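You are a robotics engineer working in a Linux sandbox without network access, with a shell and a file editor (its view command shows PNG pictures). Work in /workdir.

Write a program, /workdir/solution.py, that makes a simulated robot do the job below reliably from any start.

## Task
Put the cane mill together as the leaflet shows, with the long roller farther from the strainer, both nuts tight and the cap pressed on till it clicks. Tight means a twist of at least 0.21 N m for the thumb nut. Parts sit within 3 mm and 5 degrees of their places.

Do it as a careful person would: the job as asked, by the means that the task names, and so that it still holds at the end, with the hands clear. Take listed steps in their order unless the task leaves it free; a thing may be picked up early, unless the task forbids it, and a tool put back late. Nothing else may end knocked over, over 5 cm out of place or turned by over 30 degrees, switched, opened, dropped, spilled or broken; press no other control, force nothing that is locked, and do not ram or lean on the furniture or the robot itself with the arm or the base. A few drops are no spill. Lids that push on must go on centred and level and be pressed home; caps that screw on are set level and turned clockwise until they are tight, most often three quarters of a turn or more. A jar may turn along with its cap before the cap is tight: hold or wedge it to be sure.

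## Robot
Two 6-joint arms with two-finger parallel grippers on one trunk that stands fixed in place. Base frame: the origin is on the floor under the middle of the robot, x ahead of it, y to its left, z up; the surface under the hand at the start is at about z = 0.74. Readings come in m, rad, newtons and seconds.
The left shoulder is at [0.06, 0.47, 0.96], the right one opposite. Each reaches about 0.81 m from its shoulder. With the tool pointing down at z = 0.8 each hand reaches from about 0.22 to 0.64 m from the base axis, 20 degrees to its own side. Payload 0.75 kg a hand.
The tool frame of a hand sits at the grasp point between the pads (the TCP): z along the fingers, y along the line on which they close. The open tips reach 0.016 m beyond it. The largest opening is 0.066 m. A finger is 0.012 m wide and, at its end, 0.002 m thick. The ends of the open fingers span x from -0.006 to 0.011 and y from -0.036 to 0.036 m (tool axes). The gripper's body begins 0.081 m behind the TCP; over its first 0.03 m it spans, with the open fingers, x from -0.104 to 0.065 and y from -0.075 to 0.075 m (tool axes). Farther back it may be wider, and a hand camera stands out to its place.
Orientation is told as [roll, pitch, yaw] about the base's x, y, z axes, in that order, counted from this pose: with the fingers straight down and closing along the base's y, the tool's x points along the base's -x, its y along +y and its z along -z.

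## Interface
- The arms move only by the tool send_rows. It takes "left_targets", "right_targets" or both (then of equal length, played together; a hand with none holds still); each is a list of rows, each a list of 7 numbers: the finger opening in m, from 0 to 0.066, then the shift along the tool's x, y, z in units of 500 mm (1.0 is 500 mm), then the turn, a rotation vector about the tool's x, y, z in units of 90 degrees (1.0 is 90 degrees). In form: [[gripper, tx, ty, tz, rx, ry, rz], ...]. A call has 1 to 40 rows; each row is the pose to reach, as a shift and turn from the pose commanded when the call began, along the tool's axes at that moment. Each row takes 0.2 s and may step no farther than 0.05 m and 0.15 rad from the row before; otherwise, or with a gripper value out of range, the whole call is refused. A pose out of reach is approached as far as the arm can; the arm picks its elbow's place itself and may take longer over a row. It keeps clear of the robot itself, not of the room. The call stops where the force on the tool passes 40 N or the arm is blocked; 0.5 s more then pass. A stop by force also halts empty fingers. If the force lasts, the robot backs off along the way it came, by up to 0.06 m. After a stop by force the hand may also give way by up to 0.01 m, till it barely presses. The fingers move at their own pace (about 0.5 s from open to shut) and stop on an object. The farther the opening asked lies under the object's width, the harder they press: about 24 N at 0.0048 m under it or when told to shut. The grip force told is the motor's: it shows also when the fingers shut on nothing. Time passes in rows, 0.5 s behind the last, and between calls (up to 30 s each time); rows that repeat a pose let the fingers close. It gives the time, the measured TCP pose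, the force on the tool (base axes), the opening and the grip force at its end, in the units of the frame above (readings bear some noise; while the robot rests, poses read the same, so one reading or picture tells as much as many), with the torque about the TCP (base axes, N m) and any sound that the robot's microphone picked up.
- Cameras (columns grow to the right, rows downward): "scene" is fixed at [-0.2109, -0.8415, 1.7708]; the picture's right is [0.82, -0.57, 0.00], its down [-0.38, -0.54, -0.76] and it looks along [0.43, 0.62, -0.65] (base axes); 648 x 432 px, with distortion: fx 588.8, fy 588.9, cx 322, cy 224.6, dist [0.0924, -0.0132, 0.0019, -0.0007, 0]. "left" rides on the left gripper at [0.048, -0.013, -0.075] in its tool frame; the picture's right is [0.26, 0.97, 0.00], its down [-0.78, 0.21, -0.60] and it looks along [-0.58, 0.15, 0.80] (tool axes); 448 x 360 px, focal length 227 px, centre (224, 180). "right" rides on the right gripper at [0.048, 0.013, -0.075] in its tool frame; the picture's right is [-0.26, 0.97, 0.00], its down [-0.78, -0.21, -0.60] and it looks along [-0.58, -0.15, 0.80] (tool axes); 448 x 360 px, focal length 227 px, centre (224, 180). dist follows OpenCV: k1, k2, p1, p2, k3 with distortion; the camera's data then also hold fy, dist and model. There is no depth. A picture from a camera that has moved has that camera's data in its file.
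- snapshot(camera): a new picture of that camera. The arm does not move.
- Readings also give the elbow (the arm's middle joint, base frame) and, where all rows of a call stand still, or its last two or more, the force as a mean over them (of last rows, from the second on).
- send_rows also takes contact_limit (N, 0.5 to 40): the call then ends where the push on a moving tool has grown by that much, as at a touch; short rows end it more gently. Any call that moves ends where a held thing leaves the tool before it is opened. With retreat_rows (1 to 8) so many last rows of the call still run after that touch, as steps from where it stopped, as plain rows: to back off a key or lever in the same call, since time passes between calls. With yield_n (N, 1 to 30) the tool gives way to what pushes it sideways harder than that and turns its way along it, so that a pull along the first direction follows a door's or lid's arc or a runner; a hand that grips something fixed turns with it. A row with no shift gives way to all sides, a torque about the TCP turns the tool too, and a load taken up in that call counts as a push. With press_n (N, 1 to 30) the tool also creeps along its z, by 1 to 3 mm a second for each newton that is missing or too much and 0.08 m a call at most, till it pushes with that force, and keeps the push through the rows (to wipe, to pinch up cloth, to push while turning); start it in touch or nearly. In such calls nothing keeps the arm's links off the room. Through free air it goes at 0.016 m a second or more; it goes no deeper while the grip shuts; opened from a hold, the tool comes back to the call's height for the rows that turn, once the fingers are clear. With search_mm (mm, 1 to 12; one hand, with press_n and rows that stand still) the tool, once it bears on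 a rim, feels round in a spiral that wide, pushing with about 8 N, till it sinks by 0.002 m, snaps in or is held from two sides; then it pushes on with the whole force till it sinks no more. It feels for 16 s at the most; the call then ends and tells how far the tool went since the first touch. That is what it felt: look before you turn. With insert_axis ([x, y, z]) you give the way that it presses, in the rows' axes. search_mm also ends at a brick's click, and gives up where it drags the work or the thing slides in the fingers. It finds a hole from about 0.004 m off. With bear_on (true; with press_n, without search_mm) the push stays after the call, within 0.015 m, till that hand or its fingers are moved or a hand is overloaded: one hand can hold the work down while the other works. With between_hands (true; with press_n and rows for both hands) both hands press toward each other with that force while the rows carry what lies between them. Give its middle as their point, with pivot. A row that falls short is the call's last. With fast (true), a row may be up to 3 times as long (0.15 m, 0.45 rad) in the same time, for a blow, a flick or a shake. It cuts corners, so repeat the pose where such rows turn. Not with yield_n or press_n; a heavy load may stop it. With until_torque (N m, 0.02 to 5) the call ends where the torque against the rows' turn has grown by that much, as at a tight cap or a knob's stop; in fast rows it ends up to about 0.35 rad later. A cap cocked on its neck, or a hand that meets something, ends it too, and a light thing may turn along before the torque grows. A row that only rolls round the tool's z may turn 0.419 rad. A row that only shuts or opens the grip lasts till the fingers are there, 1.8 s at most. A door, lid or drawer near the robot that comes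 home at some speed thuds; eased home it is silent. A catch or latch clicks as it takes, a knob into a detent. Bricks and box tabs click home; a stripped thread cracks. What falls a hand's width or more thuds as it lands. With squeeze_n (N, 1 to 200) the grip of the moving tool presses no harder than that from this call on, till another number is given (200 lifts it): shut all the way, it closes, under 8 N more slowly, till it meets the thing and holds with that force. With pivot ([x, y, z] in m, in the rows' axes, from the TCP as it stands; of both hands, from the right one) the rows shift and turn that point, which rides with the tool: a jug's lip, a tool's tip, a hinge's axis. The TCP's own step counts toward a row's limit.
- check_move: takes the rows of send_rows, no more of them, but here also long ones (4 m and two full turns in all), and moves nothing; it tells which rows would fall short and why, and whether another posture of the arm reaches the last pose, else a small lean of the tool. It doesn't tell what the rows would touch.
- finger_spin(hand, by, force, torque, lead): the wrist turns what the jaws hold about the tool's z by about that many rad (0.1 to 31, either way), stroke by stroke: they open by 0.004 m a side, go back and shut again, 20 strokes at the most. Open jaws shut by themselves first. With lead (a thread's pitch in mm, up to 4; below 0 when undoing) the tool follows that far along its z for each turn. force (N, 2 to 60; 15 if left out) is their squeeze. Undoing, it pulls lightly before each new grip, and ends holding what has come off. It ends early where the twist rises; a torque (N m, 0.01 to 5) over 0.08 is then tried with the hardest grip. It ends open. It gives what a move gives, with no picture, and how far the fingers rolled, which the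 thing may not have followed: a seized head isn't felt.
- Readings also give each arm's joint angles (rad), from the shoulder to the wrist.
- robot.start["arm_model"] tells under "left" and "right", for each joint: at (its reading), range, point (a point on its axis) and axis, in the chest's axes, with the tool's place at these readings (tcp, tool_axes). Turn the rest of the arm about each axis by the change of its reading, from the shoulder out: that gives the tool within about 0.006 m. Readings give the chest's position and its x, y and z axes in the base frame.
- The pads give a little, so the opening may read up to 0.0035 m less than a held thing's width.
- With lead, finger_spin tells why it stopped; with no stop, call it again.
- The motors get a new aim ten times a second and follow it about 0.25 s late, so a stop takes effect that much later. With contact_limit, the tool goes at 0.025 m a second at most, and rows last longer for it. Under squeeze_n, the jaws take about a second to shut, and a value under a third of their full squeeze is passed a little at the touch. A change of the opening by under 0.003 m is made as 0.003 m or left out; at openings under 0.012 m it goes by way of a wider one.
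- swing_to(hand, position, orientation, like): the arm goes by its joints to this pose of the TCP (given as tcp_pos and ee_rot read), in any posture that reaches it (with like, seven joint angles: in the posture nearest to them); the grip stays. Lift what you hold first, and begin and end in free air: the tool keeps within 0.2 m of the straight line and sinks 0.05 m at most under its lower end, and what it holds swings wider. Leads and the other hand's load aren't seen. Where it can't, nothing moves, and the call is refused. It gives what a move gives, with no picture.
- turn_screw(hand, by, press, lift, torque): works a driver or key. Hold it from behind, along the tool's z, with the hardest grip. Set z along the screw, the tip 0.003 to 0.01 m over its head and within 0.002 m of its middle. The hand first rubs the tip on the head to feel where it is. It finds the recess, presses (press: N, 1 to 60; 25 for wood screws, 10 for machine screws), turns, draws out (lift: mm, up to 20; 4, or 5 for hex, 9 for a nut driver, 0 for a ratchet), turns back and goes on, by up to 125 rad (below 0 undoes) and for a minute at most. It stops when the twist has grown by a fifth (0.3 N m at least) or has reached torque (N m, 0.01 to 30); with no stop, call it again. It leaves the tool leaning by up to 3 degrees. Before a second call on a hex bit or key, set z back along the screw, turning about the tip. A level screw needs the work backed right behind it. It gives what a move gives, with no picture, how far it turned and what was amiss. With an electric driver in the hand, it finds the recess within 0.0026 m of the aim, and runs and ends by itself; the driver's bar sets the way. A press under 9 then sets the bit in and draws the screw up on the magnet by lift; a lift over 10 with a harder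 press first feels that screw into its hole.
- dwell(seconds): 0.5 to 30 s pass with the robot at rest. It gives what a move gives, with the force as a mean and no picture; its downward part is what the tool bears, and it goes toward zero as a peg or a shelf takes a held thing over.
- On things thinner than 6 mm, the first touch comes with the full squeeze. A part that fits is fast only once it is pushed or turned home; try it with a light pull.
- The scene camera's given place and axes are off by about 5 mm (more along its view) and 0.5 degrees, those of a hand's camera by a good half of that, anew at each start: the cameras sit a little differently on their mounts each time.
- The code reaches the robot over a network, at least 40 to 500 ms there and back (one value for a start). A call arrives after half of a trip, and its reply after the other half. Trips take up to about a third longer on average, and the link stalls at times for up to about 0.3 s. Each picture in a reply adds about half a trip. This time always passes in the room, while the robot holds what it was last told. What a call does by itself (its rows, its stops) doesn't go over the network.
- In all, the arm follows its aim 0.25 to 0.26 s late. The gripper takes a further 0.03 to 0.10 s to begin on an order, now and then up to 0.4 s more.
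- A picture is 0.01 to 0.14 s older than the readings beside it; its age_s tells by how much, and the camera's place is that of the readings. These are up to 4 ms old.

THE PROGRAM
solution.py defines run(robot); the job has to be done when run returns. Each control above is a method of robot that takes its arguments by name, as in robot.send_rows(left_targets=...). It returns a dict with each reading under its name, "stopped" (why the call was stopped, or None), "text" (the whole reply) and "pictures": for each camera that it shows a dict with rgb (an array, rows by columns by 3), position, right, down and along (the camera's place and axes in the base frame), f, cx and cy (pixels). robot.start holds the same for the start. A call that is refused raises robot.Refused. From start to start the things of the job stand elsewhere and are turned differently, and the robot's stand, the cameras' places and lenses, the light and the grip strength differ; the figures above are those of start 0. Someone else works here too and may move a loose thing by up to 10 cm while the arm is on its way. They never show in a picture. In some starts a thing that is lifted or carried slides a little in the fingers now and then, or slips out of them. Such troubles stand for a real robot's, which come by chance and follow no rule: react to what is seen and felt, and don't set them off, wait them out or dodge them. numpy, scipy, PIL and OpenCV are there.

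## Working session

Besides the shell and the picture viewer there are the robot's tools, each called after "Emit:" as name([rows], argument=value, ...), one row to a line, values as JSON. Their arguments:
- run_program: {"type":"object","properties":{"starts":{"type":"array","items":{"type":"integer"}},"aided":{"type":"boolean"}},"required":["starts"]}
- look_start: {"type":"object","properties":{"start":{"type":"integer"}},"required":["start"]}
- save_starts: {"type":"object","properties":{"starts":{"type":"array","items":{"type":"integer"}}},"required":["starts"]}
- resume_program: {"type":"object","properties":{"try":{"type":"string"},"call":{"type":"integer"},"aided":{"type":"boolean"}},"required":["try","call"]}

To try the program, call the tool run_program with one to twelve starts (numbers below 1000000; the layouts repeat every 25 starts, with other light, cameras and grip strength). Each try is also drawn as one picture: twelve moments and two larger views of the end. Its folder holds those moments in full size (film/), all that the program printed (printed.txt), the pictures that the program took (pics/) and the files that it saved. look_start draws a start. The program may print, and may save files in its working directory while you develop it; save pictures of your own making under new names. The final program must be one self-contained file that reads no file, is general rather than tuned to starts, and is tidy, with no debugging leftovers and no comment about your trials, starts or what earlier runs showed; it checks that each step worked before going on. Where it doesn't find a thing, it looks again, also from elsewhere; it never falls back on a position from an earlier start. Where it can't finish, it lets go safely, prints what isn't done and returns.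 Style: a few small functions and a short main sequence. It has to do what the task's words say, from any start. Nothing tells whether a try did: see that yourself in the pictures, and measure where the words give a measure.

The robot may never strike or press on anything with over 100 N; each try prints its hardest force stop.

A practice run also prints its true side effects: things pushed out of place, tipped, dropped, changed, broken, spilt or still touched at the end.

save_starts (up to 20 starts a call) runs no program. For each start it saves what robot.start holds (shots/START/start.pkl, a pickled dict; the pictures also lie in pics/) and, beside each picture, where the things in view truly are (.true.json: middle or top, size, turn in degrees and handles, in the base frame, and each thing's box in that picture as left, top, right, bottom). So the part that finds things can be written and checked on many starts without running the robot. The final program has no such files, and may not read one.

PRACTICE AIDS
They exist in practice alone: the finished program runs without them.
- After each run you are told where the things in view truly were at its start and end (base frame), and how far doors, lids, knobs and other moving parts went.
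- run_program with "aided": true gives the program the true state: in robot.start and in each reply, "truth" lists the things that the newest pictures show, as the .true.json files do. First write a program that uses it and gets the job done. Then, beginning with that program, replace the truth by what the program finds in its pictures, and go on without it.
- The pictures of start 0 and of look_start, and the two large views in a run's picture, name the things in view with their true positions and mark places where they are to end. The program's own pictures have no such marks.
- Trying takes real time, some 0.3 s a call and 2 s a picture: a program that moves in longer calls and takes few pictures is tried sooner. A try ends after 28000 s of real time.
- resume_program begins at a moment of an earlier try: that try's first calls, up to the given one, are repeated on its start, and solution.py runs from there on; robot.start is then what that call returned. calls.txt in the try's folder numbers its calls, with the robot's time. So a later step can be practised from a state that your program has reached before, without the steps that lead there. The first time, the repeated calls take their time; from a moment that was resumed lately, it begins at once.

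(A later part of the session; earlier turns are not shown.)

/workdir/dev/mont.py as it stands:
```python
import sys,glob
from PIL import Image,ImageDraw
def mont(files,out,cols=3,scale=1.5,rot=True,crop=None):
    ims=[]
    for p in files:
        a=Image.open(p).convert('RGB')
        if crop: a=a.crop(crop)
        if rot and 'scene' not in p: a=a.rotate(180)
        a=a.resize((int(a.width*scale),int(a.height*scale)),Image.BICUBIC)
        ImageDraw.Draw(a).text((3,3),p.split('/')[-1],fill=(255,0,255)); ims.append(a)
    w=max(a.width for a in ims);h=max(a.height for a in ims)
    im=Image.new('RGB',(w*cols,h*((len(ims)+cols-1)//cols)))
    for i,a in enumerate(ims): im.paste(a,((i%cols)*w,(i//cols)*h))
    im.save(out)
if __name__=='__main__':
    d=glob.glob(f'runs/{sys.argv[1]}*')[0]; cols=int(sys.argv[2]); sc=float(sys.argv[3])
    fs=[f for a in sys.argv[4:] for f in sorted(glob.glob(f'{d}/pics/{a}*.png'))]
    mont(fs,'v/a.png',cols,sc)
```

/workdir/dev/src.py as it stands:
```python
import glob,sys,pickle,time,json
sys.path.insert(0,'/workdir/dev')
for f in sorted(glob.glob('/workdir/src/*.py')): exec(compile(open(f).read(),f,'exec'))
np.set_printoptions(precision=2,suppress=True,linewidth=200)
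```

View /workdir/v/a.png

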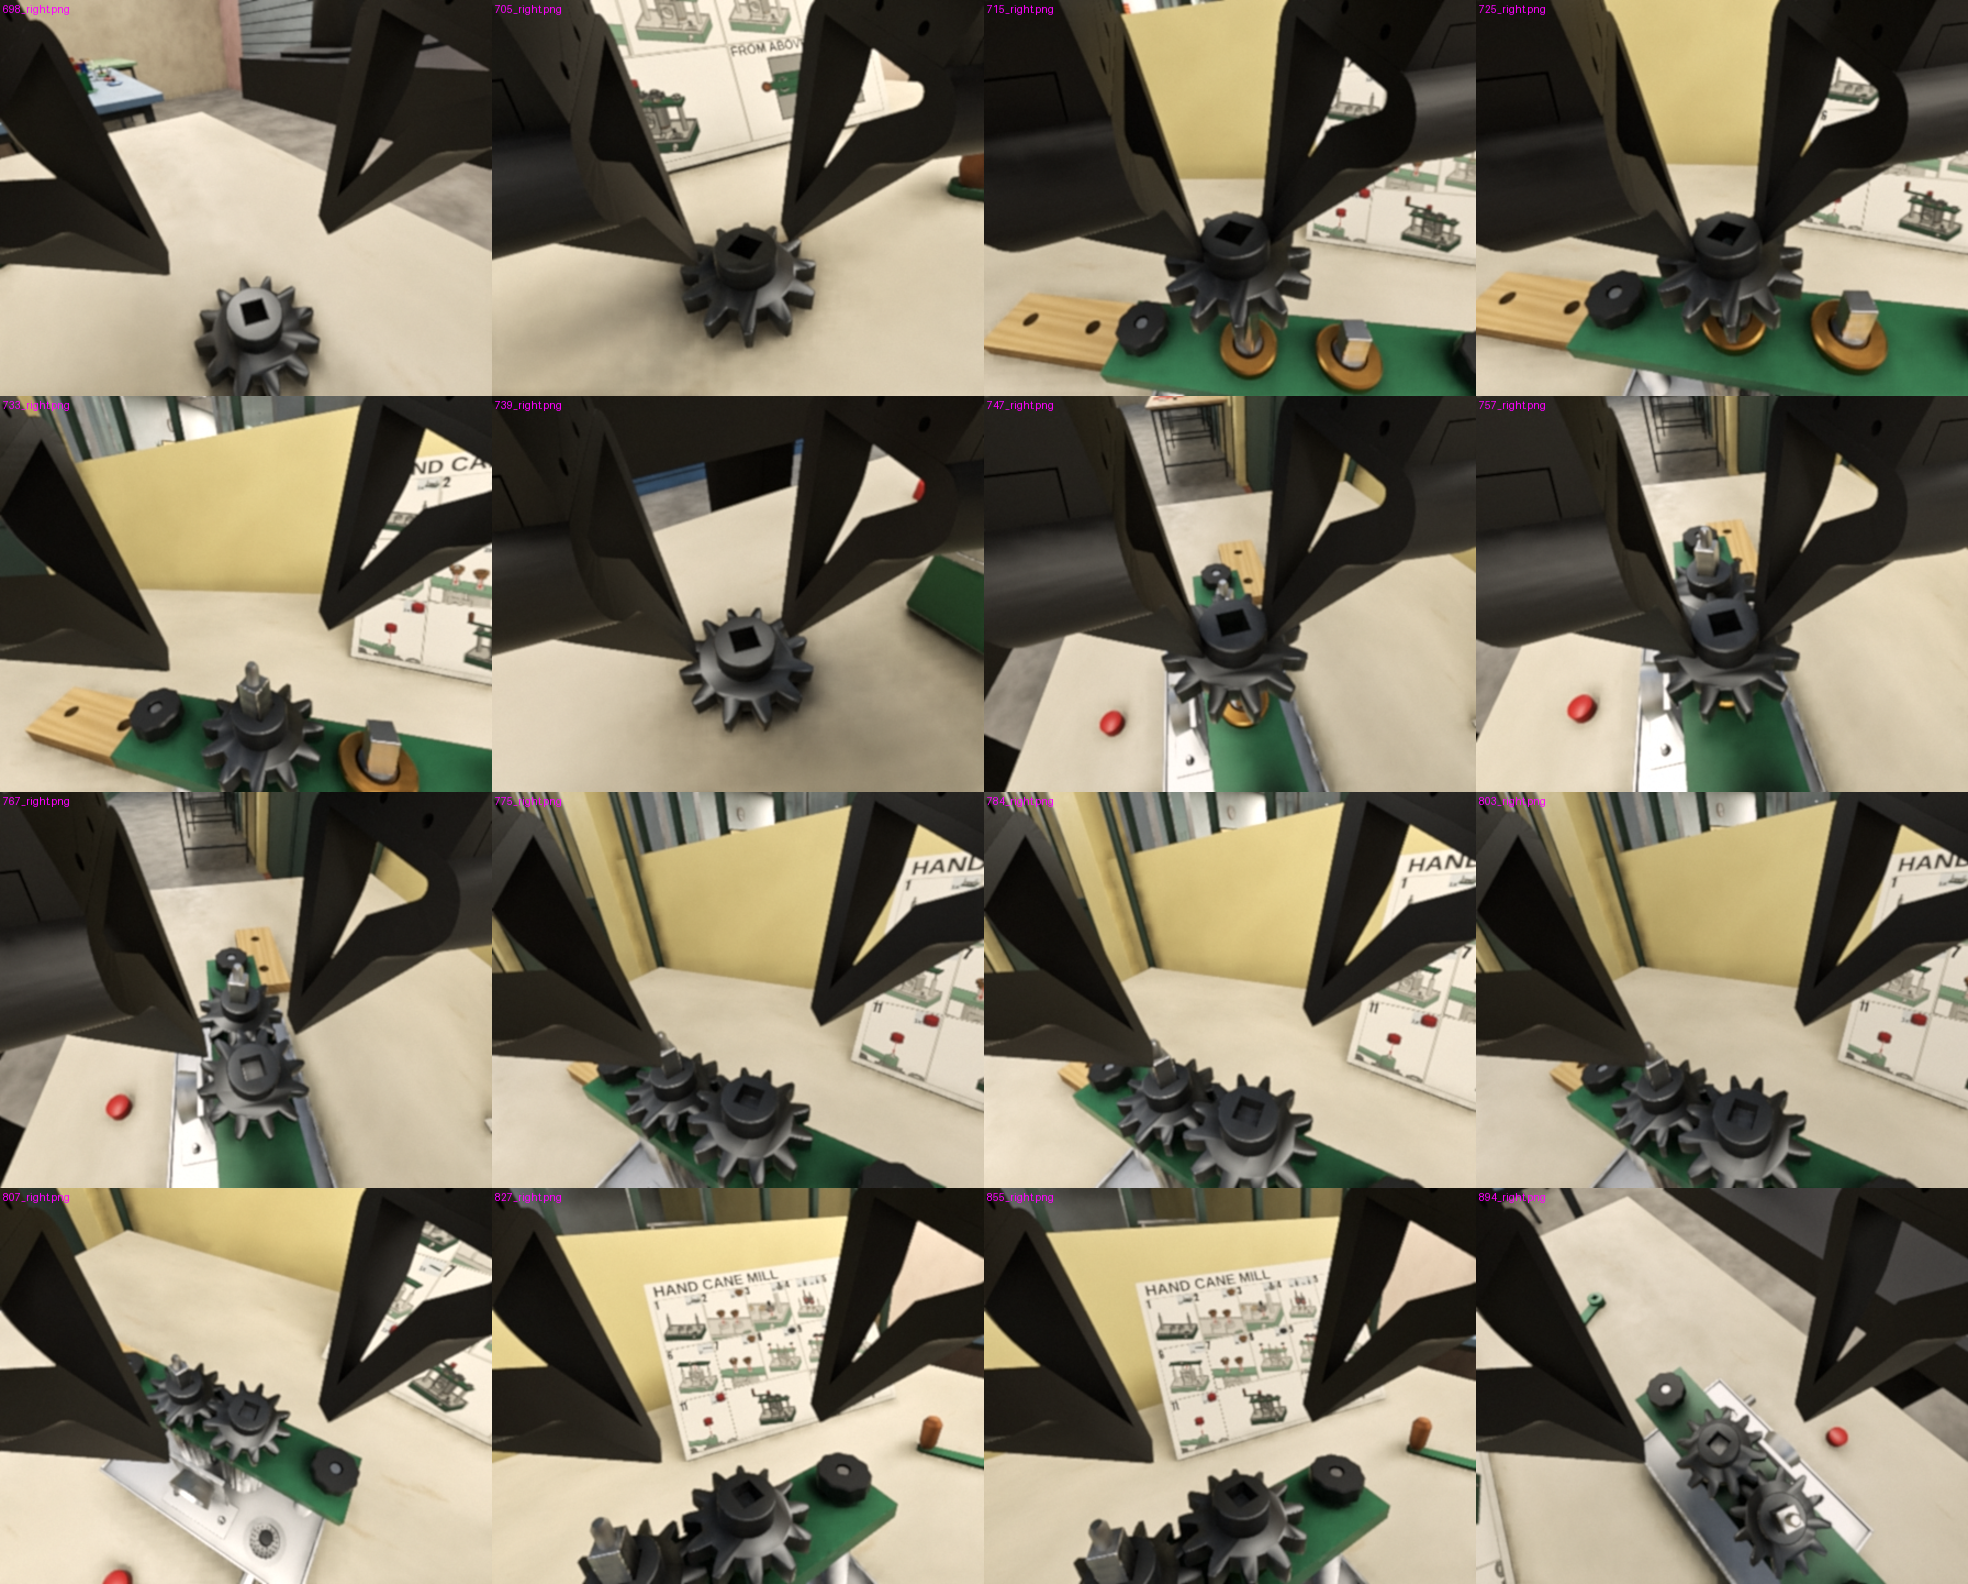

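```bash
cd /workdir && grep -v '# dbg' src/k_hold.py; grep -v '# dbg' src/i_cell.py
```

```text
# ---------------------------------------------------------------- a part in the fingers

LEEWAY = {"bridge": (0.004, 0.003), "guide": (0.008, 0.008), "gear": (0.008, 0.015), "crank": (0.008, 0.015)}
TIP_CORNERS = np.array([[8.6, 0, 16], [-1.2, 0, 16]]) * MM
STRAIGHT = np.zeros(3)


def grasp_for(plan):
    """The planned grasp, on the part as it was last seen, with the fingertips off the ground."""
    part, period = plan.part, 2 * np.pi / SYMMETRY.get(plan.part.kind, 1000)
    T = part.pose @ pose(yaw=period * np.rint(yaw_of(inverse(part.pose) @ plan.start) / period)) @ plan.tool
    return raised(T, max(0, edge_points(part.shape)[:, 2].min() + 0.0012 - apply(T, TIP_CORNERS)[:, 2].min()))


def take(cell, plan):
    """Comes down on a part, looking twice on the way, and lifts it.

    Gives no hold if the part lies otherwise than planned, or has slid in the fingers and is put back.
    """
    arm, part, planned = plan.arm, plan.part, grasp_for(plan)
    height = max(0.045, edge_points(part.shape)[:, 2].max() + 0.03 - planned[2, 3])
    while height > 0.03 and arm.ease(arm.backward(raised(planned, height))) < 0.1:
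        height -= 0.01
    cell.travel(arm, moved(raised(planned, height), -0.004 * arm.outward(planned)), cell.terrain())
    cell.sight_part(arm.look(), part, lookalikes(part.kind, part.pose, part.tumbled), 0.01, 30)
    leeway = np.repeat([np.clip(0.015 * plan.ease, 0.003, 0.015), 0.1 if part.kind in ROLLERS else 0.25], 3)
    if np.linalg.norm(difference(grasp_for(plan), planned) / leeway) > 1:
        cell.setbacks += 0.25
        return None
    arm.glide(raised(grasp_for(plan), 0.012), plan.grip.opening)
    cell.sight_part(arm.look(), part, [part.pose], 0.003, 6)
    grasp = grasp_for(plan)
    for _ in range(3):
        arm.nudge(grasp)
        if np.linalg.norm(apply(arm.tool, PAD) - apply(grasp, PAD)) < 0.002:
            break
    arm.grip(0, 4)
    cell.hold = Hold(cell, plan)
    if cell.hold.lift() > 0.01:
        cell.setbacks += 0.5
        cell.hold.put_down(part.pose[None])
    return cell.hold


class Hold:
    """A part in the fingers. Its goal is given in the world as this arm sees it."""

    def __init__(self, cell, plan):
        self.cell, self.arm, self.part, self.grip, self.meant = cell, plan.arm, plan.part, plan.grip, plan.goal @ plan.tool
        self.pose, self.goal, self.match, self.fumbles = inverse(self.arm.tool) @ self.part.pose, self.part.pose, 0.0, 0

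    @property
    def shape(self):
        return SHAPES[self.part.kind].at(self.pose)

    @property
    def error(self):
        return difference(self.arm.tool @ self.pose, self.goal)

    @property
    def firm(self):
        return self.arm.opening == 0 and max(self.grip.width - 0.004, 0.001) < self.arm.width < self.grip.width + 0.004

    def check(self):
        if not self.firm:
            raise Setback(f"the {self.part.kind} is not in the fingers")

    def tool_for(self, height):
        return raised(self.goal, height) @ inverse(self.pose)

    def look(self):
        """Takes a picture and finds in it how the part now sits in the fingers."""
        self.check()
        view, shape = self.arm.look(), SHAPES[self.part.kind]
        camera, view.camera = view.camera, self.arm.mount
        T, found, _ = fit(shape, self.pose, [view], [0.002, 0.0015, 0.002, 0.02, 0.04, 0.02], search=5, reaches=(4, 3, 2))
        if found < max(0.55, self.match - 0.08):
            swings = [pose(PAD, about(1, angle)) @ pose(-PAD) @ self.pose for angle in np.arange(-0.64, 0.65, 0.08)]
            slides = [moved(self.pose, -slide * self.arm.tool[2, :3]) for slide in np.arange(0.006, 0.04, 0.006)]
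            wide = max((fit(shape, guess, [view], [0.004, 0.001, 0.004, 0.02, 0.06, 0.02], search=12, reaches=(6, 4, 3, 2))
                        for guess in swings + slides), key=lambda result: result[1])
            if wide[1] > found + 0.05:
                T, found, _ = wide
        self.pose, self.match, view.camera = T, found, camera
        return view

    def lift(self):
        """Lifts the part and tells how far it slid. If the shoulder does not bring it up, it counts as heavier and the elbow lifts it."""
        self.check()
        held = apply(inverse(self.pose), PAD)
        self.arm.burden, low = WEIGHTS.get(self.part.kind, 0.0), self.arm.tool[2, 3]
        self.arm.follow(self.arm.column(self.arm.q)[1:3])
        if self.arm.tool[2, 3] < low + RUNG:
            self.arm.burden += 2.5
            self.arm.follow(self.arm.column(self.arm.q)[1:3])
        self.look()
        return np.linalg.norm(apply(self.pose, held) - PAD)

    def choose_goal(self, goals, seat=None):
        """Takes the goal that suits the way the part is held, as near as can be to the one meant. Tells whether any does."""
        arm, tools, (drop, rise, hover) = self.arm, goals @ inverse(self.pose), heights_at(seat)
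        q, terrain = np.nan_to_num(arm.backward(raised(tools, hover)) - arm.misreading(arm.q)), self.cell.terrain(self.part)
        merit = merits(arm, terrain, raised(tools, drop), self.grip.opening, rise - drop, 1.5)
        merit = np.minimum(merit, (q[:, 1] - arm.steepest) / 0.04 + 0.3)
        scores = np.minimum(merit, 0.6) - np.linalg.norm((tools - self.meant) * [0.4, 0.4, 0.4, 1], axis=(1, 2))
        hazards = {scores.argmax(): 0.0}
        if arm.burden and not seat and merit.max() > -0.2:
            hazards = {k: arm.hazard(tools[k], terrain, self.shape) for k in peaks(goals[:, :3, 3], np.exp(scores) * (merit > -0.2), 8)}
        best = max(hazards, key=lambda k: scores[k] - hazards[k])
        self.goal = goals[best]
        return merit[best] > -0.2 and hazards[best] < 1.2

    def hover(self, height):
        """Carries the part to over its goal, at least this high, and as high as it takes to keep well clear."""
        arm, terrain, balls = self.arm, self.cell.terrain(self.part), np.r_[gripper_balls(self.arm.width), load_balls(self.shape)]
        heights = height + np.arange(0, 0.1, 0.004)
        tools = np.array([self.tool_for(h) for h in heights])
        T = tools[np.argmax(np.minimum(terrain.clearance(tools, balls), 0.02) - 0.05 * heights + np.minimum(arm.ease(arm.backward(tools)), 0))]
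        self.cell.travel(arm, moved(T, -0.004 * arm.outward(T)), terrain, self.shape)

    def step(self, height, probe=STRAIGHT, free=True):
        """Brings the part to a height over its goal, shifted and turned by the probe."""
        T = moved(raised(self.goal, height), [*probe[:2], 0], probe[2] * UP) @ inverse(self.pose)
        self.arm.nudge(T, self.pose[:3, 3], LEEWAY.get(self.part.kind, (0.008, 0.05)), free=free)

    def centre(self, height, probe, tries):
        """Comes down to a height in ever shorter steps, till the part is right over its goal."""
        for count in range(tries):
            error = self.error
            off = np.linalg.norm(error[:2] - probe[:2]) + abs(error[5] - probe[2]) * {"bridge": 0.09, "gear": 0.01, "crank": 0.01}.get(self.part.kind, 0)
            if off < 0.0006 + 0.0001 * count and height - 0.0015 < error[2] < height + 0.002:
                break
            self.step(max(height, 0.6 * height + 0.4 * error[2] - 0.0005), probe)

    def sink(self, height, probe=STRAIGHT):
        """Lowers the part to a height, with a wiggle if it catches. Tells whether it got there."""
        self.step(height - 0.0025, probe, free=False)
        for size in (0.0012, 0.0022):
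            if self.error[2] > height:
                self.arm.wiggle(size, self.pose[:3, 3])
        self.check()
        return self.error[2] <= height

    def release(self):
        self.arm.grip(self.grip.opening - 0.002)
        self.arm.burden, self.cell.hold = 0.0, None
        self.arm.relax()
        self.arm.follow(self.arm.column(self.arm.q)[1:3])

    def put_down(self, spots=()):
        """Sets the part down on one of these spots, or else wherever there is room, upright if it can, or at last just where it is."""
        arm = self.arm
        choices = (spots, self.cell.spots(self.part, 0), self.part.pose[None], self.cell.spots(self.part, np.pi / 2))
        if not any(len(goals) and self.choose_goal(goals) for goals in choices):
            points = load_balls(self.shape.at(arm.tool))[:, :3]
            self.goal = raised(arm.tool @ self.pose, np.max(self.cell.terrain(self.part).heights(points) - points[:, 2]))
        self.cell.travel(arm, arm.true_pose(arm.column(arm.readings_for(self.tool_for(0)))[1]), self.cell.terrain(self.part), self.shape)
        self.look()
        arm.glide(self.tool_for(0.006))
        arm.glide(self.tool_for(-0.0015), step=0.003, free=False)
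        if self.part.kind in ROLLERS and tilt_of(self.part.pose) > 1 and self.error[2] > 0.015:
            self.pose, self.part.pose = (T @ end_for_end(self.part.kind) for T in (self.pose, self.part.pose))
            raise Setback(f"the {self.part.kind} is held the wrong way up")
        self.part.pose, self.part.stopovers = moved(self.goal, [*self.error[:2], 0]), self.part.stopovers + 1
        self.release()
        if 0.1 < tilt_of(self.goal) < 3:
            self.cell.lose(self.part)
            look_about(self.cell, self.goal[:3, 3])


# ---------------------------------------------------------------- the work place

class Seat:
    """A part's place in the mill, the heights over it at which the part may catch, the height to let go at (mm),
    and the roller whose shaft it goes over."""

    def __init__(self, kind, place, gates, drop=3.5, shaft=None):
        self.kind, self.place, self.gates, self.drop = kind, pose(np.array(place) * MM), np.array(gates) * MM, drop * MM
        self.rise, self.shaft = self.gates[0] + 0.012, shaft


SEATS = ([Seat("bush", (0, y, 47), [11], 9) for y in (SEAT_Y, -SEAT_Y)] + [Seat("strainer", (-46.2, -71.9, 31.7), [12])]
         + [Seat(SHORT, (0, -SEAT_Y, 50.3), [16.5]), Seat(LONG, (0, SEAT_Y, 50.3), [16.5])]
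         + [Seat("guide", (-51, 0, 43.6), [15]), Seat("bridge", (0, 0, 136), [70, 25])]
         + [Seat("bush", (0, SEAT_Y, 135.9), [70, 59], 15, LONG), Seat("bush", (0, -SEAT_Y, 135.9), [42], 15, SHORT)]
         + [Seat("nut", (0, y, 146.6), [14], 10) for y in (POST_Y, -POST_Y)]
         + [Seat("gear", (0, SEAT_Y, 156), [49.5, 39], 5, LONG), Seat("gear", (0, -SEAT_Y, 156), [21.6], 5.5, SHORT)]
         + [Seat("crank", (0, SEAT_Y, 178), [27.5, 17], 5.5, LONG), Seat("cap", (0, SEAT_Y, 195), [10.5], 7, LONG)])
KEYED, THREAD = ("gear", "crank"), 7.5 * MM


class Part:
    """A part as it was last seen or left, with how sure its turn is. A nut's height is the thread that it has yet to run down."""

    def __init__(self, kind, T, tumbled=False):
        self.kind, self.pose, self.tumbled, self.seat = kind, T, tumbled, None
        self.sureness, self.height, self.stopovers = 0.0, THREAD, 0

    @property
    def shape(self):
        return SHAPES[self.kind].at(self.pose)


def end_for_end(kind):
    """The turn that leaves a part's bulk where it is, the other way up."""
    return pose(UP * (2 * ROLLER_MIDDLE if kind in ROLLERS else edge_points(SHAPES[kind])[:, 2].max()), about(0, np.pi))


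def lookalikes(kind, T, tumbled=False):
    """The poses that a part may truly have when it seems from afar to have this one."""
    twists = {"gear": np.arange(-45, 45, 7.5), "nut": (0, -12, 12), LONG: range(-45, 45, 15), SHORT: range(-45, 45, 15)}.get(kind, (0,))
    poses = [T @ pose(yaw=np.radians(twist)) for twist in twists]
    poses += [T @ pose(rotation=about(1, droop)) for droop in (0.07, 0.14) if kind == "crank"]
    return poses + [twisted @ end_for_end(kind) for twisted in poses if tumbled and kind in ("bush", "nut", "cap", "gear")]


class Cell:
    """The two arms and what is known of the things on the table."""

    def __init__(self, robot):
        self.arms = [Arm(robot, side) for side in ("left", "right")]
        self.busy, self.hold = self.arms[1], None
        self.mill, self.first_place, self.table, self.area, self.parts, self.fixtures = None, None, None, None, [], []
        self.setbacks, self.dice, self.tumbled, self.rollers_told = 0, np.random.default_rng(0), set(), False

    def whim(self):
        """A chance share in a choice's score, so that a way that fails is not tried over and over."""
        return self.dice.uniform(0, 0.12 * self.setbacks)

    def loose(self, kind):
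        return [part for part in self.parts if part.kind == kind and not part.seat]

    def seated(self, kind):
        return [part for part in self.parts if part.kind == kind and part.seat]

    def occupant(self, seat):
        return next((part for part in self.parts if part.seat is seat), None)

    def lose(self, part):
        """Forgets a part that has fallen from the fingers or from its seat, and may lie any way up."""
        self.parts.remove(part)
        self.tumbled.add(part.kind)

    def missing(self):
        return list((collections.Counter(seat.kind for seat in SEATS) - collections.Counter(part.kind for part in self.parts)).elements())

    def on_mill(self, part):
        return np.all(np.abs(apply(inverse(self.mill), part.pose[:3, 3])[:2] - TRAY.mean(0) * MM) < np.ptp(TRAY, axis=0) * MM / 2)

    def shapes(self, without=None):
        return [UNKNOWN if self.mill is None else BASE.at(self.mill)] + [part.shape for part in self.parts if part is not without]

    def terrain(self, without=None, besides=()):
        return Terrain([STAND, *besides] + self.fixtures + self.shapes(without))

    def assembly(self, without=None):
        """The mill as far as it is built, in its own frame."""
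        return sum((part.shape.at(inverse(self.mill)) for part in self.parts if part.seat and part is not without), BASE)

    def goals(self, seat):
        """The poses in which a part fits a seat."""
        T = self.mill @ seat.place
        for shaft in self.seated(seat.shaft):
            T[:3, :3] = shaft.pose[:3, :3]
        return spins(T, 4) if seat.kind in KEYED else turns_of(seat.kind, T, 2 * HEADINGS)

    def spots(self, part, tilt):
        """Poses in which a part, so tilted, would lie on the table and clear of the other things."""
        balls = load_balls(SHAPES[part.kind])
        attitudes = [about(2, 2 * np.pi * k / HEADINGS) @ about(1, side) for side in {tilt, -tilt} for k in range(HEADINGS)]
        points = [balls[:, :3] @ R.T for R in attitudes]
        places = np.stack(np.meshgrid(*(np.arange(low, high, 0.045) for low, high in zip(*self.area))), -1).reshape(-1, 2)
        terrain, spots = self.terrain(part), []
        for R, body in zip(attitudes, points):
            middle = (body.min(0) + body.max(0)) / 2
            free = terrain.gaps(np.c_[places, np.full(len(places), TABLE_Z + 0.02)][:, None] + (body - middle)[::3] * [1, 1, 0]).min(1) > 0.0199
            spots += [pose([*place - middle[:2], TABLE_Z - body[:, 2].min()], R) for place in places[free]]
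        return np.array(spots)

    def travel(self, arm, T, terrain, load=None, rungs=RUNGS[1:]):
        """Rises, crosses over and comes down to a tool pose, by the way that keeps clearest."""
        risk, across, descent = arm.route(T, terrain, load, rungs)
        if risk > 50 and load is not None:
            raise Setback("there is no clear way")
        arm.follow(across, pace=0.6 if arm.burden else 0.8 if descent else 0.95)
        descent = arm.attainable(descent) if arm.burden else descent
        if descent or (load is None and arm.opening < OPEN):
            arm.follow(descent, OPEN if load is None else None)

    def park(self, arm):
        self.travel(arm, pose([0.3, arm.shoulder[1] * 0.95, 1.08], aimed(0, 0.2)), self.terrain(), rungs=RUNGS)

    def use(self, arm):
        if self.busy is not arm:
            self.park(self.busy)
        self.busy = arm

    def sight_mill(self, view, guess, cover=None, doubt=1.0, without=None):
        """Where this arm, in this posture, sees the mill."""
        T, found, count = fit(self.assembly(without), guess, [view], np.repeat([0.003, 0.008], 3) * doubt, cover, search=5 * (doubt > 0.5), reaches=(4, 3, 2))
        if found < 0.25 and count > 150 and doubt > 0.5:
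            raise Setback("the mill is not where it was")
        return T if found > 0.25 and count > 40 else guess

    def sight_part(self, view, part, guesses, doubt, search):
        """Finds a loose part anew from close by, or else forgets it."""
        near = [other.shape for other in self.parts if other is not part and np.linalg.norm(other.pose[:3, 3] - part.pose[:3, 3]) < 0.2]
        sway, terrain = 0.008 if abs(np.cos(tilt_of(part.pose))) > 0.995 else 0.08, self.terrain(part)
        T, found, _ = max((fit(SHAPES[part.kind], guess, [view], [doubt, doubt, 0.004, sway, sway, 8 * doubt], sum(near, BASE.at(self.mill)),
                               search=search, reaches=(6, 4, 3, 2)) for guess in guesses),
                          key=lambda result: result[1] * terrain.bears(SHAPES[part.kind].at(result[0])) ** 0.5
                          * (1 + 0.04 * result[0][:3, 2] @ part.pose[:3, 2]))
        if found < 0.42 - FAINTNESS.get(part.kind, 0):
            self.parts.remove(part)
            raise Setback(f"the {part.kind} is not where it was")
        part.pose = T

    def sight_turn(self, view, part, seen, cover=Shape()):
        """Measures how a seated roller or gear is turned, weighed against what was seen before. Gives its pose as the arm sees it."""
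        place, others = seen @ inverse(self.mill) @ part.pose, self.assembly(part).at(seen) + cover
        period = np.pi / 2 if part.kind in SHAFT_ENDS else np.pi / 6
        T, found, count = max((fit(SHAFT_ENDS.get(part.kind, SHAPES[part.kind]), place @ pose(yaw=yaw), [view],
                                   [0.0007, 0.0007, 0.001, 0.001, 0.001, 0.15], others, search=2, reaches=(3, 2, 2))
                               for yaw in np.arange(-3, 3) * period / 6), key=lambda result: result[1])
        if found < 0.45 or count < 25:
            return place
        turn, weight = yaw_of(inverse(place) @ T), count * (found - 0.4)
        change = wrap(turn, period)
        change *= weight / (weight + part.sureness) if abs(change) < 0.2 else weight > part.sureness
        part.pose, part.sureness = part.pose @ pose(yaw=change), min(0.7 * part.sureness + weight, 20)
        return T @ pose(yaw=change - turn)

    def sight_shafts(self, view, seen):
        for roller in (self.seated(LONG) + self.seated(SHORT)) * len(self.seated("bridge")):
            self.sight_turn(view, roller, seen)
```

```bash
cd /workdir && grep -v '# dbg' src/g_plan.py
```

```text
# ---------------------------------------------------------------- choosing grasps and carries

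HEADINGS = 24
TILTS = (-48, -40, -30, -15, 0, 10, 20, 28, 35, 41, 47, 53, 60, 70, 80, 90)
FALLEN_TILTS, FROM_BELOW, FAR_TILTS = (*TILTS, -90, -75, -60, 105, 120), range(120, 241, 15), (-44, -40, *range(36, 60, 2))


class Grip:
    """A way to hold a part: where the fingertips end on it and its width there (mm), at which tilts and from which sides (degrees).

    On a thin thing the fingers reach past that place by the depth (mm). A part that hangs from its grip has to be upright,
    and one that pivots in it is hard to set into a seat.
    """

    def __init__(self, tips, width, tilts, sides=(0,), cost=0.0, depth=0, inside=False, hangs=False, pivots=False):
        self.width, self.opening = width * MM, min(OPEN, (width + 12) * MM)
        self.inside, self.hangs, self.pivots = inside, hangs, pivots
        tilt, heading = (angles.ravel() for angles in np.meshgrid(np.radians(tilts), np.radians(sides)))
        self.tools = np.array([pose(np.array(tips) * MM - axes @ PAD, axes) for axes in aimed(heading, tilt)])
        self.tools = raised(self.tools, 0.005 * (np.cos(tilt) + np.sign(np.cos(tilt) + 0.3) * np.abs(np.sin(tilt)))) @ pose(depth * MM * UP)
        self.costs = cost + 0.2 * np.abs(wrap(tilt - 0.2, np.pi))


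ROLLER_GRIPS = [Grip((0, 0, 50), 47.5, FALLEN_TILTS), Grip((0, 0, 84), 15.6, TILTS, cost=0.3, hangs=True)]
GRIPS = {
    "bush": [Grip((0, 0, 8.5), 31.5, FALLEN_TILTS), Grip((0, 0, 13), 31.5, FAR_TILTS, cost=1),
             Grip((0, 0, 10), 23.4, FROM_BELOW), Grip((0, 0, 17.5), 31.5, FROM_BELOW, cost=0.1)],
    "strainer": [Grip((0, 0, 27), 12, FALLEN_TILTS), Grip((0, 0, 33), 12, FAR_TILTS, cost=1),
                 Grip((0, 0, 16), 41, (105, -105, *FROM_BELOW), cost=0.3)],
    LONG: ROLLER_GRIPS,
    SHORT: ROLLER_GRIPS,
    "guide": [Grip((15, 0, 69), 52, FALLEN_TILTS, (0, 180), depth=4), Grip((15, 0, 72.5), 4, TILTS, (90, 270), 0.2),
              Grip((7, 0, 48), 20.1, TILTS, (90, 270), 0.3, depth=-16), Grip((0.5, 0, 51), 40.4, (30, 40, *range(46, 70, 2), 75, 90, 105, 120), cost=0.8)],
    "bridge": [Grip((0, 0, 1.5), 48, TILTS, (90,)), Grip((0, 0, 3), 33, (-20, -10, 0, 10, 20, 28, 35, 41, 47), cost=0.6, inside=True)],
    "nut": [Grip((0, 0, 5), 30, FALLEN_TILTS), Grip((0, 0, 11), 30, FAR_TILTS, cost=1), Grip((0, 0, 14.5), 30, FROM_BELOW)],
    "gear": [Grip((0, 0, 12), 26, TILTS, range(0, 90, 15)), Grip((0, 0, 16), 26, FAR_TILTS, range(0, 90, 5), 1),
             Grip((0, 0, 10), 60.6, (90, 105, *FROM_BELOW), (0, 30, 60), 0.3)],
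    "crank": [Grip((0, 0, 8), 26.4, TILTS, (60, 75, 90, 105, 120, 240, 255, 270, 285, 300)),
              Grip((45, 0, 1.2), 16.6, TILTS, (0, 180), pivots=True), Grip((106.9, 0, 30), 21.2, TILTS, range(0, 360, 15), 1, pivots=True)],
    "cap": [Grip((0, 0, 4), 24.4, FALLEN_TILTS), Grip((0, 0, 10), 24.4, FAR_TILTS, cost=1), Grip((0, 0, 12), 24.4, FROM_BELOW)],
}
SYMMETRY = {"guide": 1, "crank": 1, "bridge": 2, "gear": 4}


def spins(T, count):
    return T @ np.array([pose(yaw=2 * np.pi * k / count) for k in range(count)])


def turns_of(kind, T, count=3 * HEADINGS):
    """The poses in which a part fills the same room as in T; so many of them if it is round."""
    return spins(T, SYMMETRY.get(kind, count))


def merits(arm, terrain, tools, opening, rise, most=1):
    """How well the arm reaches each tool pose from above and keeps clear there: 1 is well, under 0 not at all."""
    merit = np.minimum(arm.ease(arm.backward(tools)), arm.ease(arm.backward(raised(tools, rise))) + 0.15)
    merit = np.minimum(merit, most - 1.5 * np.abs(tools[:, 2, 1]))
    near = np.flatnonzero(merit > -0.2)
    if len(near):
        merit[near] = np.minimum(merit[near], (arm.clearance(terrain, tools[near], gripper_balls(opening)) + 0.002) / 0.011)
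    return merit


@functools.cache
def fitting(kind, grip, up):
    """Which of a grip's tool poses can come down on the part without touching it, when this direction of it points up."""
    T = pose([0, 0, TABLE_Z + 0.4], Rotation.align_vectors([UP], [up])[0].as_matrix())
    balls = BODY_BALLS if grip.inside else gripper_balls(grip.opening)
    return Terrain([SHAPES[kind].at(T)], (-0.24, -0.24), (320, 320)).clearance(T @ grip.tools, balls) > 0.002


def grasp_merits(arm, terrain, kind, grip, poses, rise=0.03, wanted=True):
    """The merit of each of a grip's tool poses (columns) with the part in each of these poses (rows)."""
    tools = poses[:, None] @ grip.tools
    sound = (np.abs(tools[..., 2, 1]) < 0.6) & (tools[..., 2, 2] < 0.1) & ((poses[:, 2:3, 2] > 0.9) >= grip.hangs) & wanted
    for row in np.flatnonzero(sound.any(1)):
        sound[row] &= fitting(kind, grip, tuple(np.round(poses[row, 2, :3] * 20)))
    merit = np.full(sound.shape, -1.0)
    merit[sound] = merits(arm, terrain, tools[sound], grip.opening, rise)
    return merit


Plan = collections.namedtuple("Plan", "score ease part arm grip tool start goal seat")


class Carries:
    """The best carry of a part from each of some starts (rows) to each of some goals (columns), which are a seat's or on the table.

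    An overloaded shoulder must not have to rise for it.
    """

    def __init__(self, cell, part, starts, goals, seat=None):
        self.cell, self.part, self.starts, self.goals, self.seat, self.ways = cell, part, starts, goals, seat, []
        self.scores, self.picks = np.full((len(starts), len(goals)), -1.0), np.zeros((len(starts), len(goals)), int)
        self.terrain, (drop, rise, hover) = cell.terrain(part), heights_at(seat)
        for arm, grip in itertools.product(cell.arms, GRIPS[part.kind]):
            here, there = self.ends(arm, grip, [(starts, 0.03), (raised(goals, drop), rise - drop)])
            for k in np.flatnonzero((here.max(0) > 0) & (there.max(0) > 0)):
                first, last = arm.backward(starts @ grip.tools[k]), arm.backward(raised(goals, hover) @ grip.tools[k])
                steepest = np.where(arm.moment(first, WEIGHTS.get(part.kind, 0)) > SHOULDER_TORQUE - 0.3, first[:, 1], -9)
                arrival = np.minimum(there[:, k], (last[:, 2] - LIFTING_BEND) / 0.25)
                worst = np.minimum(np.minimum.outer(here[:, k], arrival), (last[:, 1] - steepest[:, None]) / 0.08)
                bonus = 0.3 * np.exp(-grip.costs[k] / 0.3) + 0.1 * np.exp(-np.abs(first[:, None, 3] - last[:, 3]) / 2) + cell.whim()
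                score = np.minimum(worst, 1 - 0.5 * grip.costs[k].clip(0, 1)) + 0.1 * np.add.outer(here[:, k], there[:, k])
                score = np.where(worst > 0, (score + bonus * np.minimum(1, 2 * worst)) * (0.35 if seat and grip.pivots else 1), -1)
                self.picks[score > self.scores] = len(self.ways)
                self.scores = np.maximum(self.scores, score)
                self.ways.append((here[:, k], arm, grip, grip.tools[k]))

    def ends(self, arm, grip, sides):
        """The grasps' merits at the starts and at the goals. Where there are many poses, only the likely grasps are judged."""
        found, wanted = {}, True
        for side in np.argsort([len(poses) for poses, _ in sides]):
            found[side] = grasp_merits(arm, self.terrain, self.part.kind, grip, *sides[side], wanted)
            worth = found[side].max(0) - 0.01 * grip.costs
            wanted = (worth > 0) & (np.argsort(np.argsort(-worth)) < 10 + 3000 // len(sides[1 - side][0]))
        return found[0], found[1]

    def hazard(self, plan):
        ghost = copy.copy(plan.arm)
        ghost.burden, ghost.width, ghost.q = WEIGHTS[plan.part.kind], plan.grip.width, plan.arm.readings_for(plan.start @ plan.tool)
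        end = raised(plan.goal @ plan.tool, self.seat.rise if self.seat else 0)
        return ghost.hazard(end, self.terrain, SHAPES[plan.part.kind].at(inverse(plan.tool)))

    def best(self, scores):
        """The plan for the goal that scores best once its hazard is taken off, if any is left."""
        plans = []
        for goal in peaks(np.c_[self.goals[:, :2, 3], 0.05 * self.goals[:, :2, 0]], scores, 25):
            if all(plan.score < scores[goal] for plan in plans):
                start = self.scores[:, goal].argmax()
                eases, *way = self.ways[self.picks[start, goal]]
                plan = Plan(scores[goal], eases[start], self.part, *way, self.starts[start], self.goals[goal], self.seat)
                plans.append(plan._replace(score=plan.score - self.hazard(plan)) if self.part.kind in WEIGHTS else plan)
        return best_of(plans)


def best_of(plans):
    return max((plan for plan in plans if plan and plan.score > 0), key=lambda plan: plan.score, default=None)


def heights_at(seat):
    """The heights over a goal from and to which the hand has to reach, and that at which a heavy part arrives."""
    return (seat.drop - 0.0025, seat.rise, 0.07 * (seat.kind in WEIGHTS)) if seat else (0.0, 0.03, 0.0)


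def plan_direct(cell, part, seat, start=None):
    carries = Carries(cell, part, turns_of(part.kind, part.pose if start is None else start), cell.goals(seat), seat)
    return carries.best(carries.scores.max(0))


def plan_stopover(cell, part, seat, spots, onward, handy):
    """The best carry to one of these spots, by how well the seat is reached from there, or how near it is to a handy place."""
    carries = Carries(cell, part, turns_of(part.kind, part.pose), spots)
    first = carries.scores.max(0)
    away = np.linalg.norm(spots[:, None, :2, 3] - handy, axis=2).min(1) + 0.1 * np.linalg.norm(spots[:, :2, 3] - part.pose[:2, 3], axis=1)
    for _ in range(8):
        scores = 0.3 * np.minimum(first, 0.8) + 0.7 * np.clip(onward, 0, 1) * np.clip(10 * first, 0, 1) + 0.3 * np.exp(-away / 0.15)
        if not (plan := carries.best(scores * (first > 0))):
            return None
        gaps = np.linalg.norm((spots - plan.goal) * [0.1, 0.1, 0.1, 1], axis=(1, 2))
        spot, sequel = gaps.argmin(), plan_direct(cell, part, seat, plan.goal)
        prospect = sequel.score if sequel else 0
        if onward[spot] < prospect + 0.4:
            break
        onward = np.where(gaps < 0.1, np.minimum(onward, prospect), onward)
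    return plan._replace(score=max(0.75 * min(first[spot], prospect, plan.score), 0.02 * plan.score))


def plan_relay(cell, part, seat):
    """A carry to a free spot from which the seat can be reached, or toward one; a fallen part is turned as far upright as can be."""
    handy, count = (), SYMMETRY.get(part.kind, HEADINGS)
    for tilt in (0, 90, 105, 180) if tilt_of(part.pose) > 0.5 else (0,):
        spots = cell.spots(part, np.radians(tilt))
        if not len(spots):
            continue
        onward = Carries(cell, part, spots, cell.goals(seat), seat).scores.max(1)
        if tilt == 0:
            alike = np.c_[spots[:, :2, 3], np.rint(np.arctan2(spots[:, 1, 0], spots[:, 0, 0]) * HEADINGS / (2 * np.pi)) % (HEADINGS // count)]
            groups = np.unique(alike, axis=0, return_inverse=True)[1].ravel()
            onward = ndimage.maximum(onward, groups, np.arange(groups.max() + 1))[groups]
            handy = np.unique(spots[onward > 0.7 * onward.max(), :2, 3], axis=0)
        if len(handy) and (plan := plan_stopover(cell, part, seat, spots, onward, handy)):
            return plan
    return None


def foreseen_merit(cell, turn, kind, poses, rise=0.03):
    """How well a part can be held in one of these poses once so many seats are filled."""
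    terrain = Terrain([STAND, BASE.at(cell.mill)] + cell.fixtures + [SHAPES[seat.kind].at(cell.mill @ seat.place) for seat in SEATS[:turn]])
    return max(grasp_merits(arm, terrain, kind, grip, poses, rise).max() for arm in cell.arms for grip in GRIPS[kind])


def shut_in(cell, part):
    """Whether a loose part will be hard to reach by its turn, with the mill built up in front of it."""
    turn = max(index for index, seat in enumerate(SEATS) if seat.kind == part.kind)
    return turn > 4 and foreseen_merit(cell, turn, part.kind, turns_of(part.kind, part.pose)) < 0.4


def too_far(cell):
    """Whether the mill stands so far off that the bridge could not be set on it."""
    turn, seat = next((index, seat) for index, seat in enumerate(SEATS) if seat.kind == "bridge")
    return foreseen_merit(cell, turn, seat.kind, raised(cell.goals(seat), seat.drop), seat.rise) < 0.4


def plan_ahead(cell, seat):
    """While the mill is still low, a carry that fetches a part out from behind it."""
    parts = [part for part in cell.parts if seat is SEATS[0] and cell.setbacks < 4 and shut_in(cell, part)]
    return best_of(plan_relay(cell, part, next(seat for seat in SEATS[5:] if seat.kind == part.kind)) for part in parts)


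def choose(cell, seat):
    """The best next carry toward filling a seat. A part that has fallen into the mill goes first; one that is in the way is moved."""
    loose = cell.loose(seat.kind)
    for parts in ([part for part in loose if cell.on_mill(part)], loose):
        plan = best_of(plan_direct(cell, part, seat) for part in parts)
        if not plan or plan.score < 0.7 * 0.5 ** plan.part.stopovers:
            plan = best_of([plan] + [plan_relay(cell, part, seat) for part in parts])
        if plan:
            return plan
    raise Setback(f"no {seat.kind} is within reach")
```

```bash
cd /workdir && python dev/mont.py 048_start212 5 0.88 723 725 730 734 741 743 745 747 749 754 757 760 763 770 773 775 781 784 786 793; awk '$1>=668 && $1<=712' runs/048_start212/calls.txt | awk '{printf "%s:%s%s ", $1,$2,substr($4,1,2)}'; cat dev/ck.py; grep -n "def picfile" -A12 dev/*.py | head -20
```

```text
668:1805.5se 669:1807.0se 670:1808.6se 671:1810.4se 672:1810.5sn 673:1820.5se 674:1824.1se 675:1828.5se 676:1828.6sn 677:1830.6se 678:1832.4se 679:1834.6se 680:1836.4se 681:1838.3se 682:1840.4se 683:1840.5sn 684:1842.5se 685:1842.6sn 686:1844.8se 687:1844.8sn 688:1847.2se 689:1847.3sn 690:1849.6se 691:1849.7sn 692:1854.0se 693:1859.8se 694:1864.0se 695:1864.1sn 696:1869.6se 697:1871.4se 698:1871.5sn 699:1877.0se 700:1878.6se 701:1878.7sn 702:1883.6se 703:1885.2se 704:1885.3sn 705:1890.9se 706:1892.5se 707:1892.6sn 708:1905.5se 709:1909.1se 710:1911.3se 711:1911.4sn 712:1919.0se exec(open('/workdir/dev/src.py').read())
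exec(open('/workdir/dev/rec.py').read().split('def run(')[0])
def P(*a): print(*a)
def note(*a): pass
def truth(*a): pass
class R: n=0
ROBOT=R()
def ck(run,n): return Undump(open(f'/workdir/runs/{run}/ck_{n}.pkl','rb')).load()['cell']
_ck=ck
def ck(run,n):
    c=_ck(run,n)
    if int(run[:3])<=42 and c.fixtures and len(c.fixtures[0].edges)==len(LEAFLET.edges):
        old=block(-12,0,-220,220,0,330).at(pose(rotation=about(1,.63))); A,B=edge_points(old),edge_points(c.fixtures[0]); R=Rotation.align_vectors(B-B.mean(0),A-A.mean(0))[0].as_matrix()
        c.fixtures[0]=LEAFLET.at(pose(B.mean(0)-R@A.mean(0),R))
        g=np.stack(np.meshgrid(np.arange(.13,.85,.003),np.arange(-.66,.66,.003)),-1).reshape(-1,2)
        from scipy.spatial import cKDTree
        c.table=g[(cKDTree(c.table).query(g)[0]<.001)|((cKDTree(c.table).query(g)[0]<.04)&(g[:,0]>.6)&(Terrain(c.fixtures[:1]).heights(g)<.775))]
        c.table=c.table[np.min([np.linalg.norm(c.table-a.shoulder[:2],axis=1) for a in c.arms],0)<.82]
    return c
dev/show.py:13:def picfile(run,call): return picmap(run)[call]
dev/show.py-14-def show(items,out='/workdir/v/a.png',crop=None,scale=2,cols=3):
dev/show.py-15-    ims=[]
dev/show.py-16-    for run,call,what in items:
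dev/show.py-17-        V=[v for v in pickle.load(open(f'/workdir/runs/{run}/views.pkl','rb')) if v['call']==call and (not what or v['what'] in what.split('+'))]
dev/show.py-18-        v=load(picfile(run,call),False)
dev/show.py-19-        a=None
dev/show.py-20-        for n in V:
dev/show.py-21-            v.camera=n['camera']
dev/show.py-22-            S=sum((SHAPES[k].at(T) for k,T in n['placed']),BASE).at(n['T']) if n['kind']=='base' else SHAPES[n['kind']].at(n['T'])
dev/show.py-23-            b=draw(v,[S],scale,crop); a=b if a is None or crop else np.where((b==(255,0,255)).all(-1,keepdims=True),b,a)
dev/show.py-24-            print(run,call,n['what'],n['kind'],'f %.2f'%n['f'])
dev/show.py-25-        ims.append(a)
```

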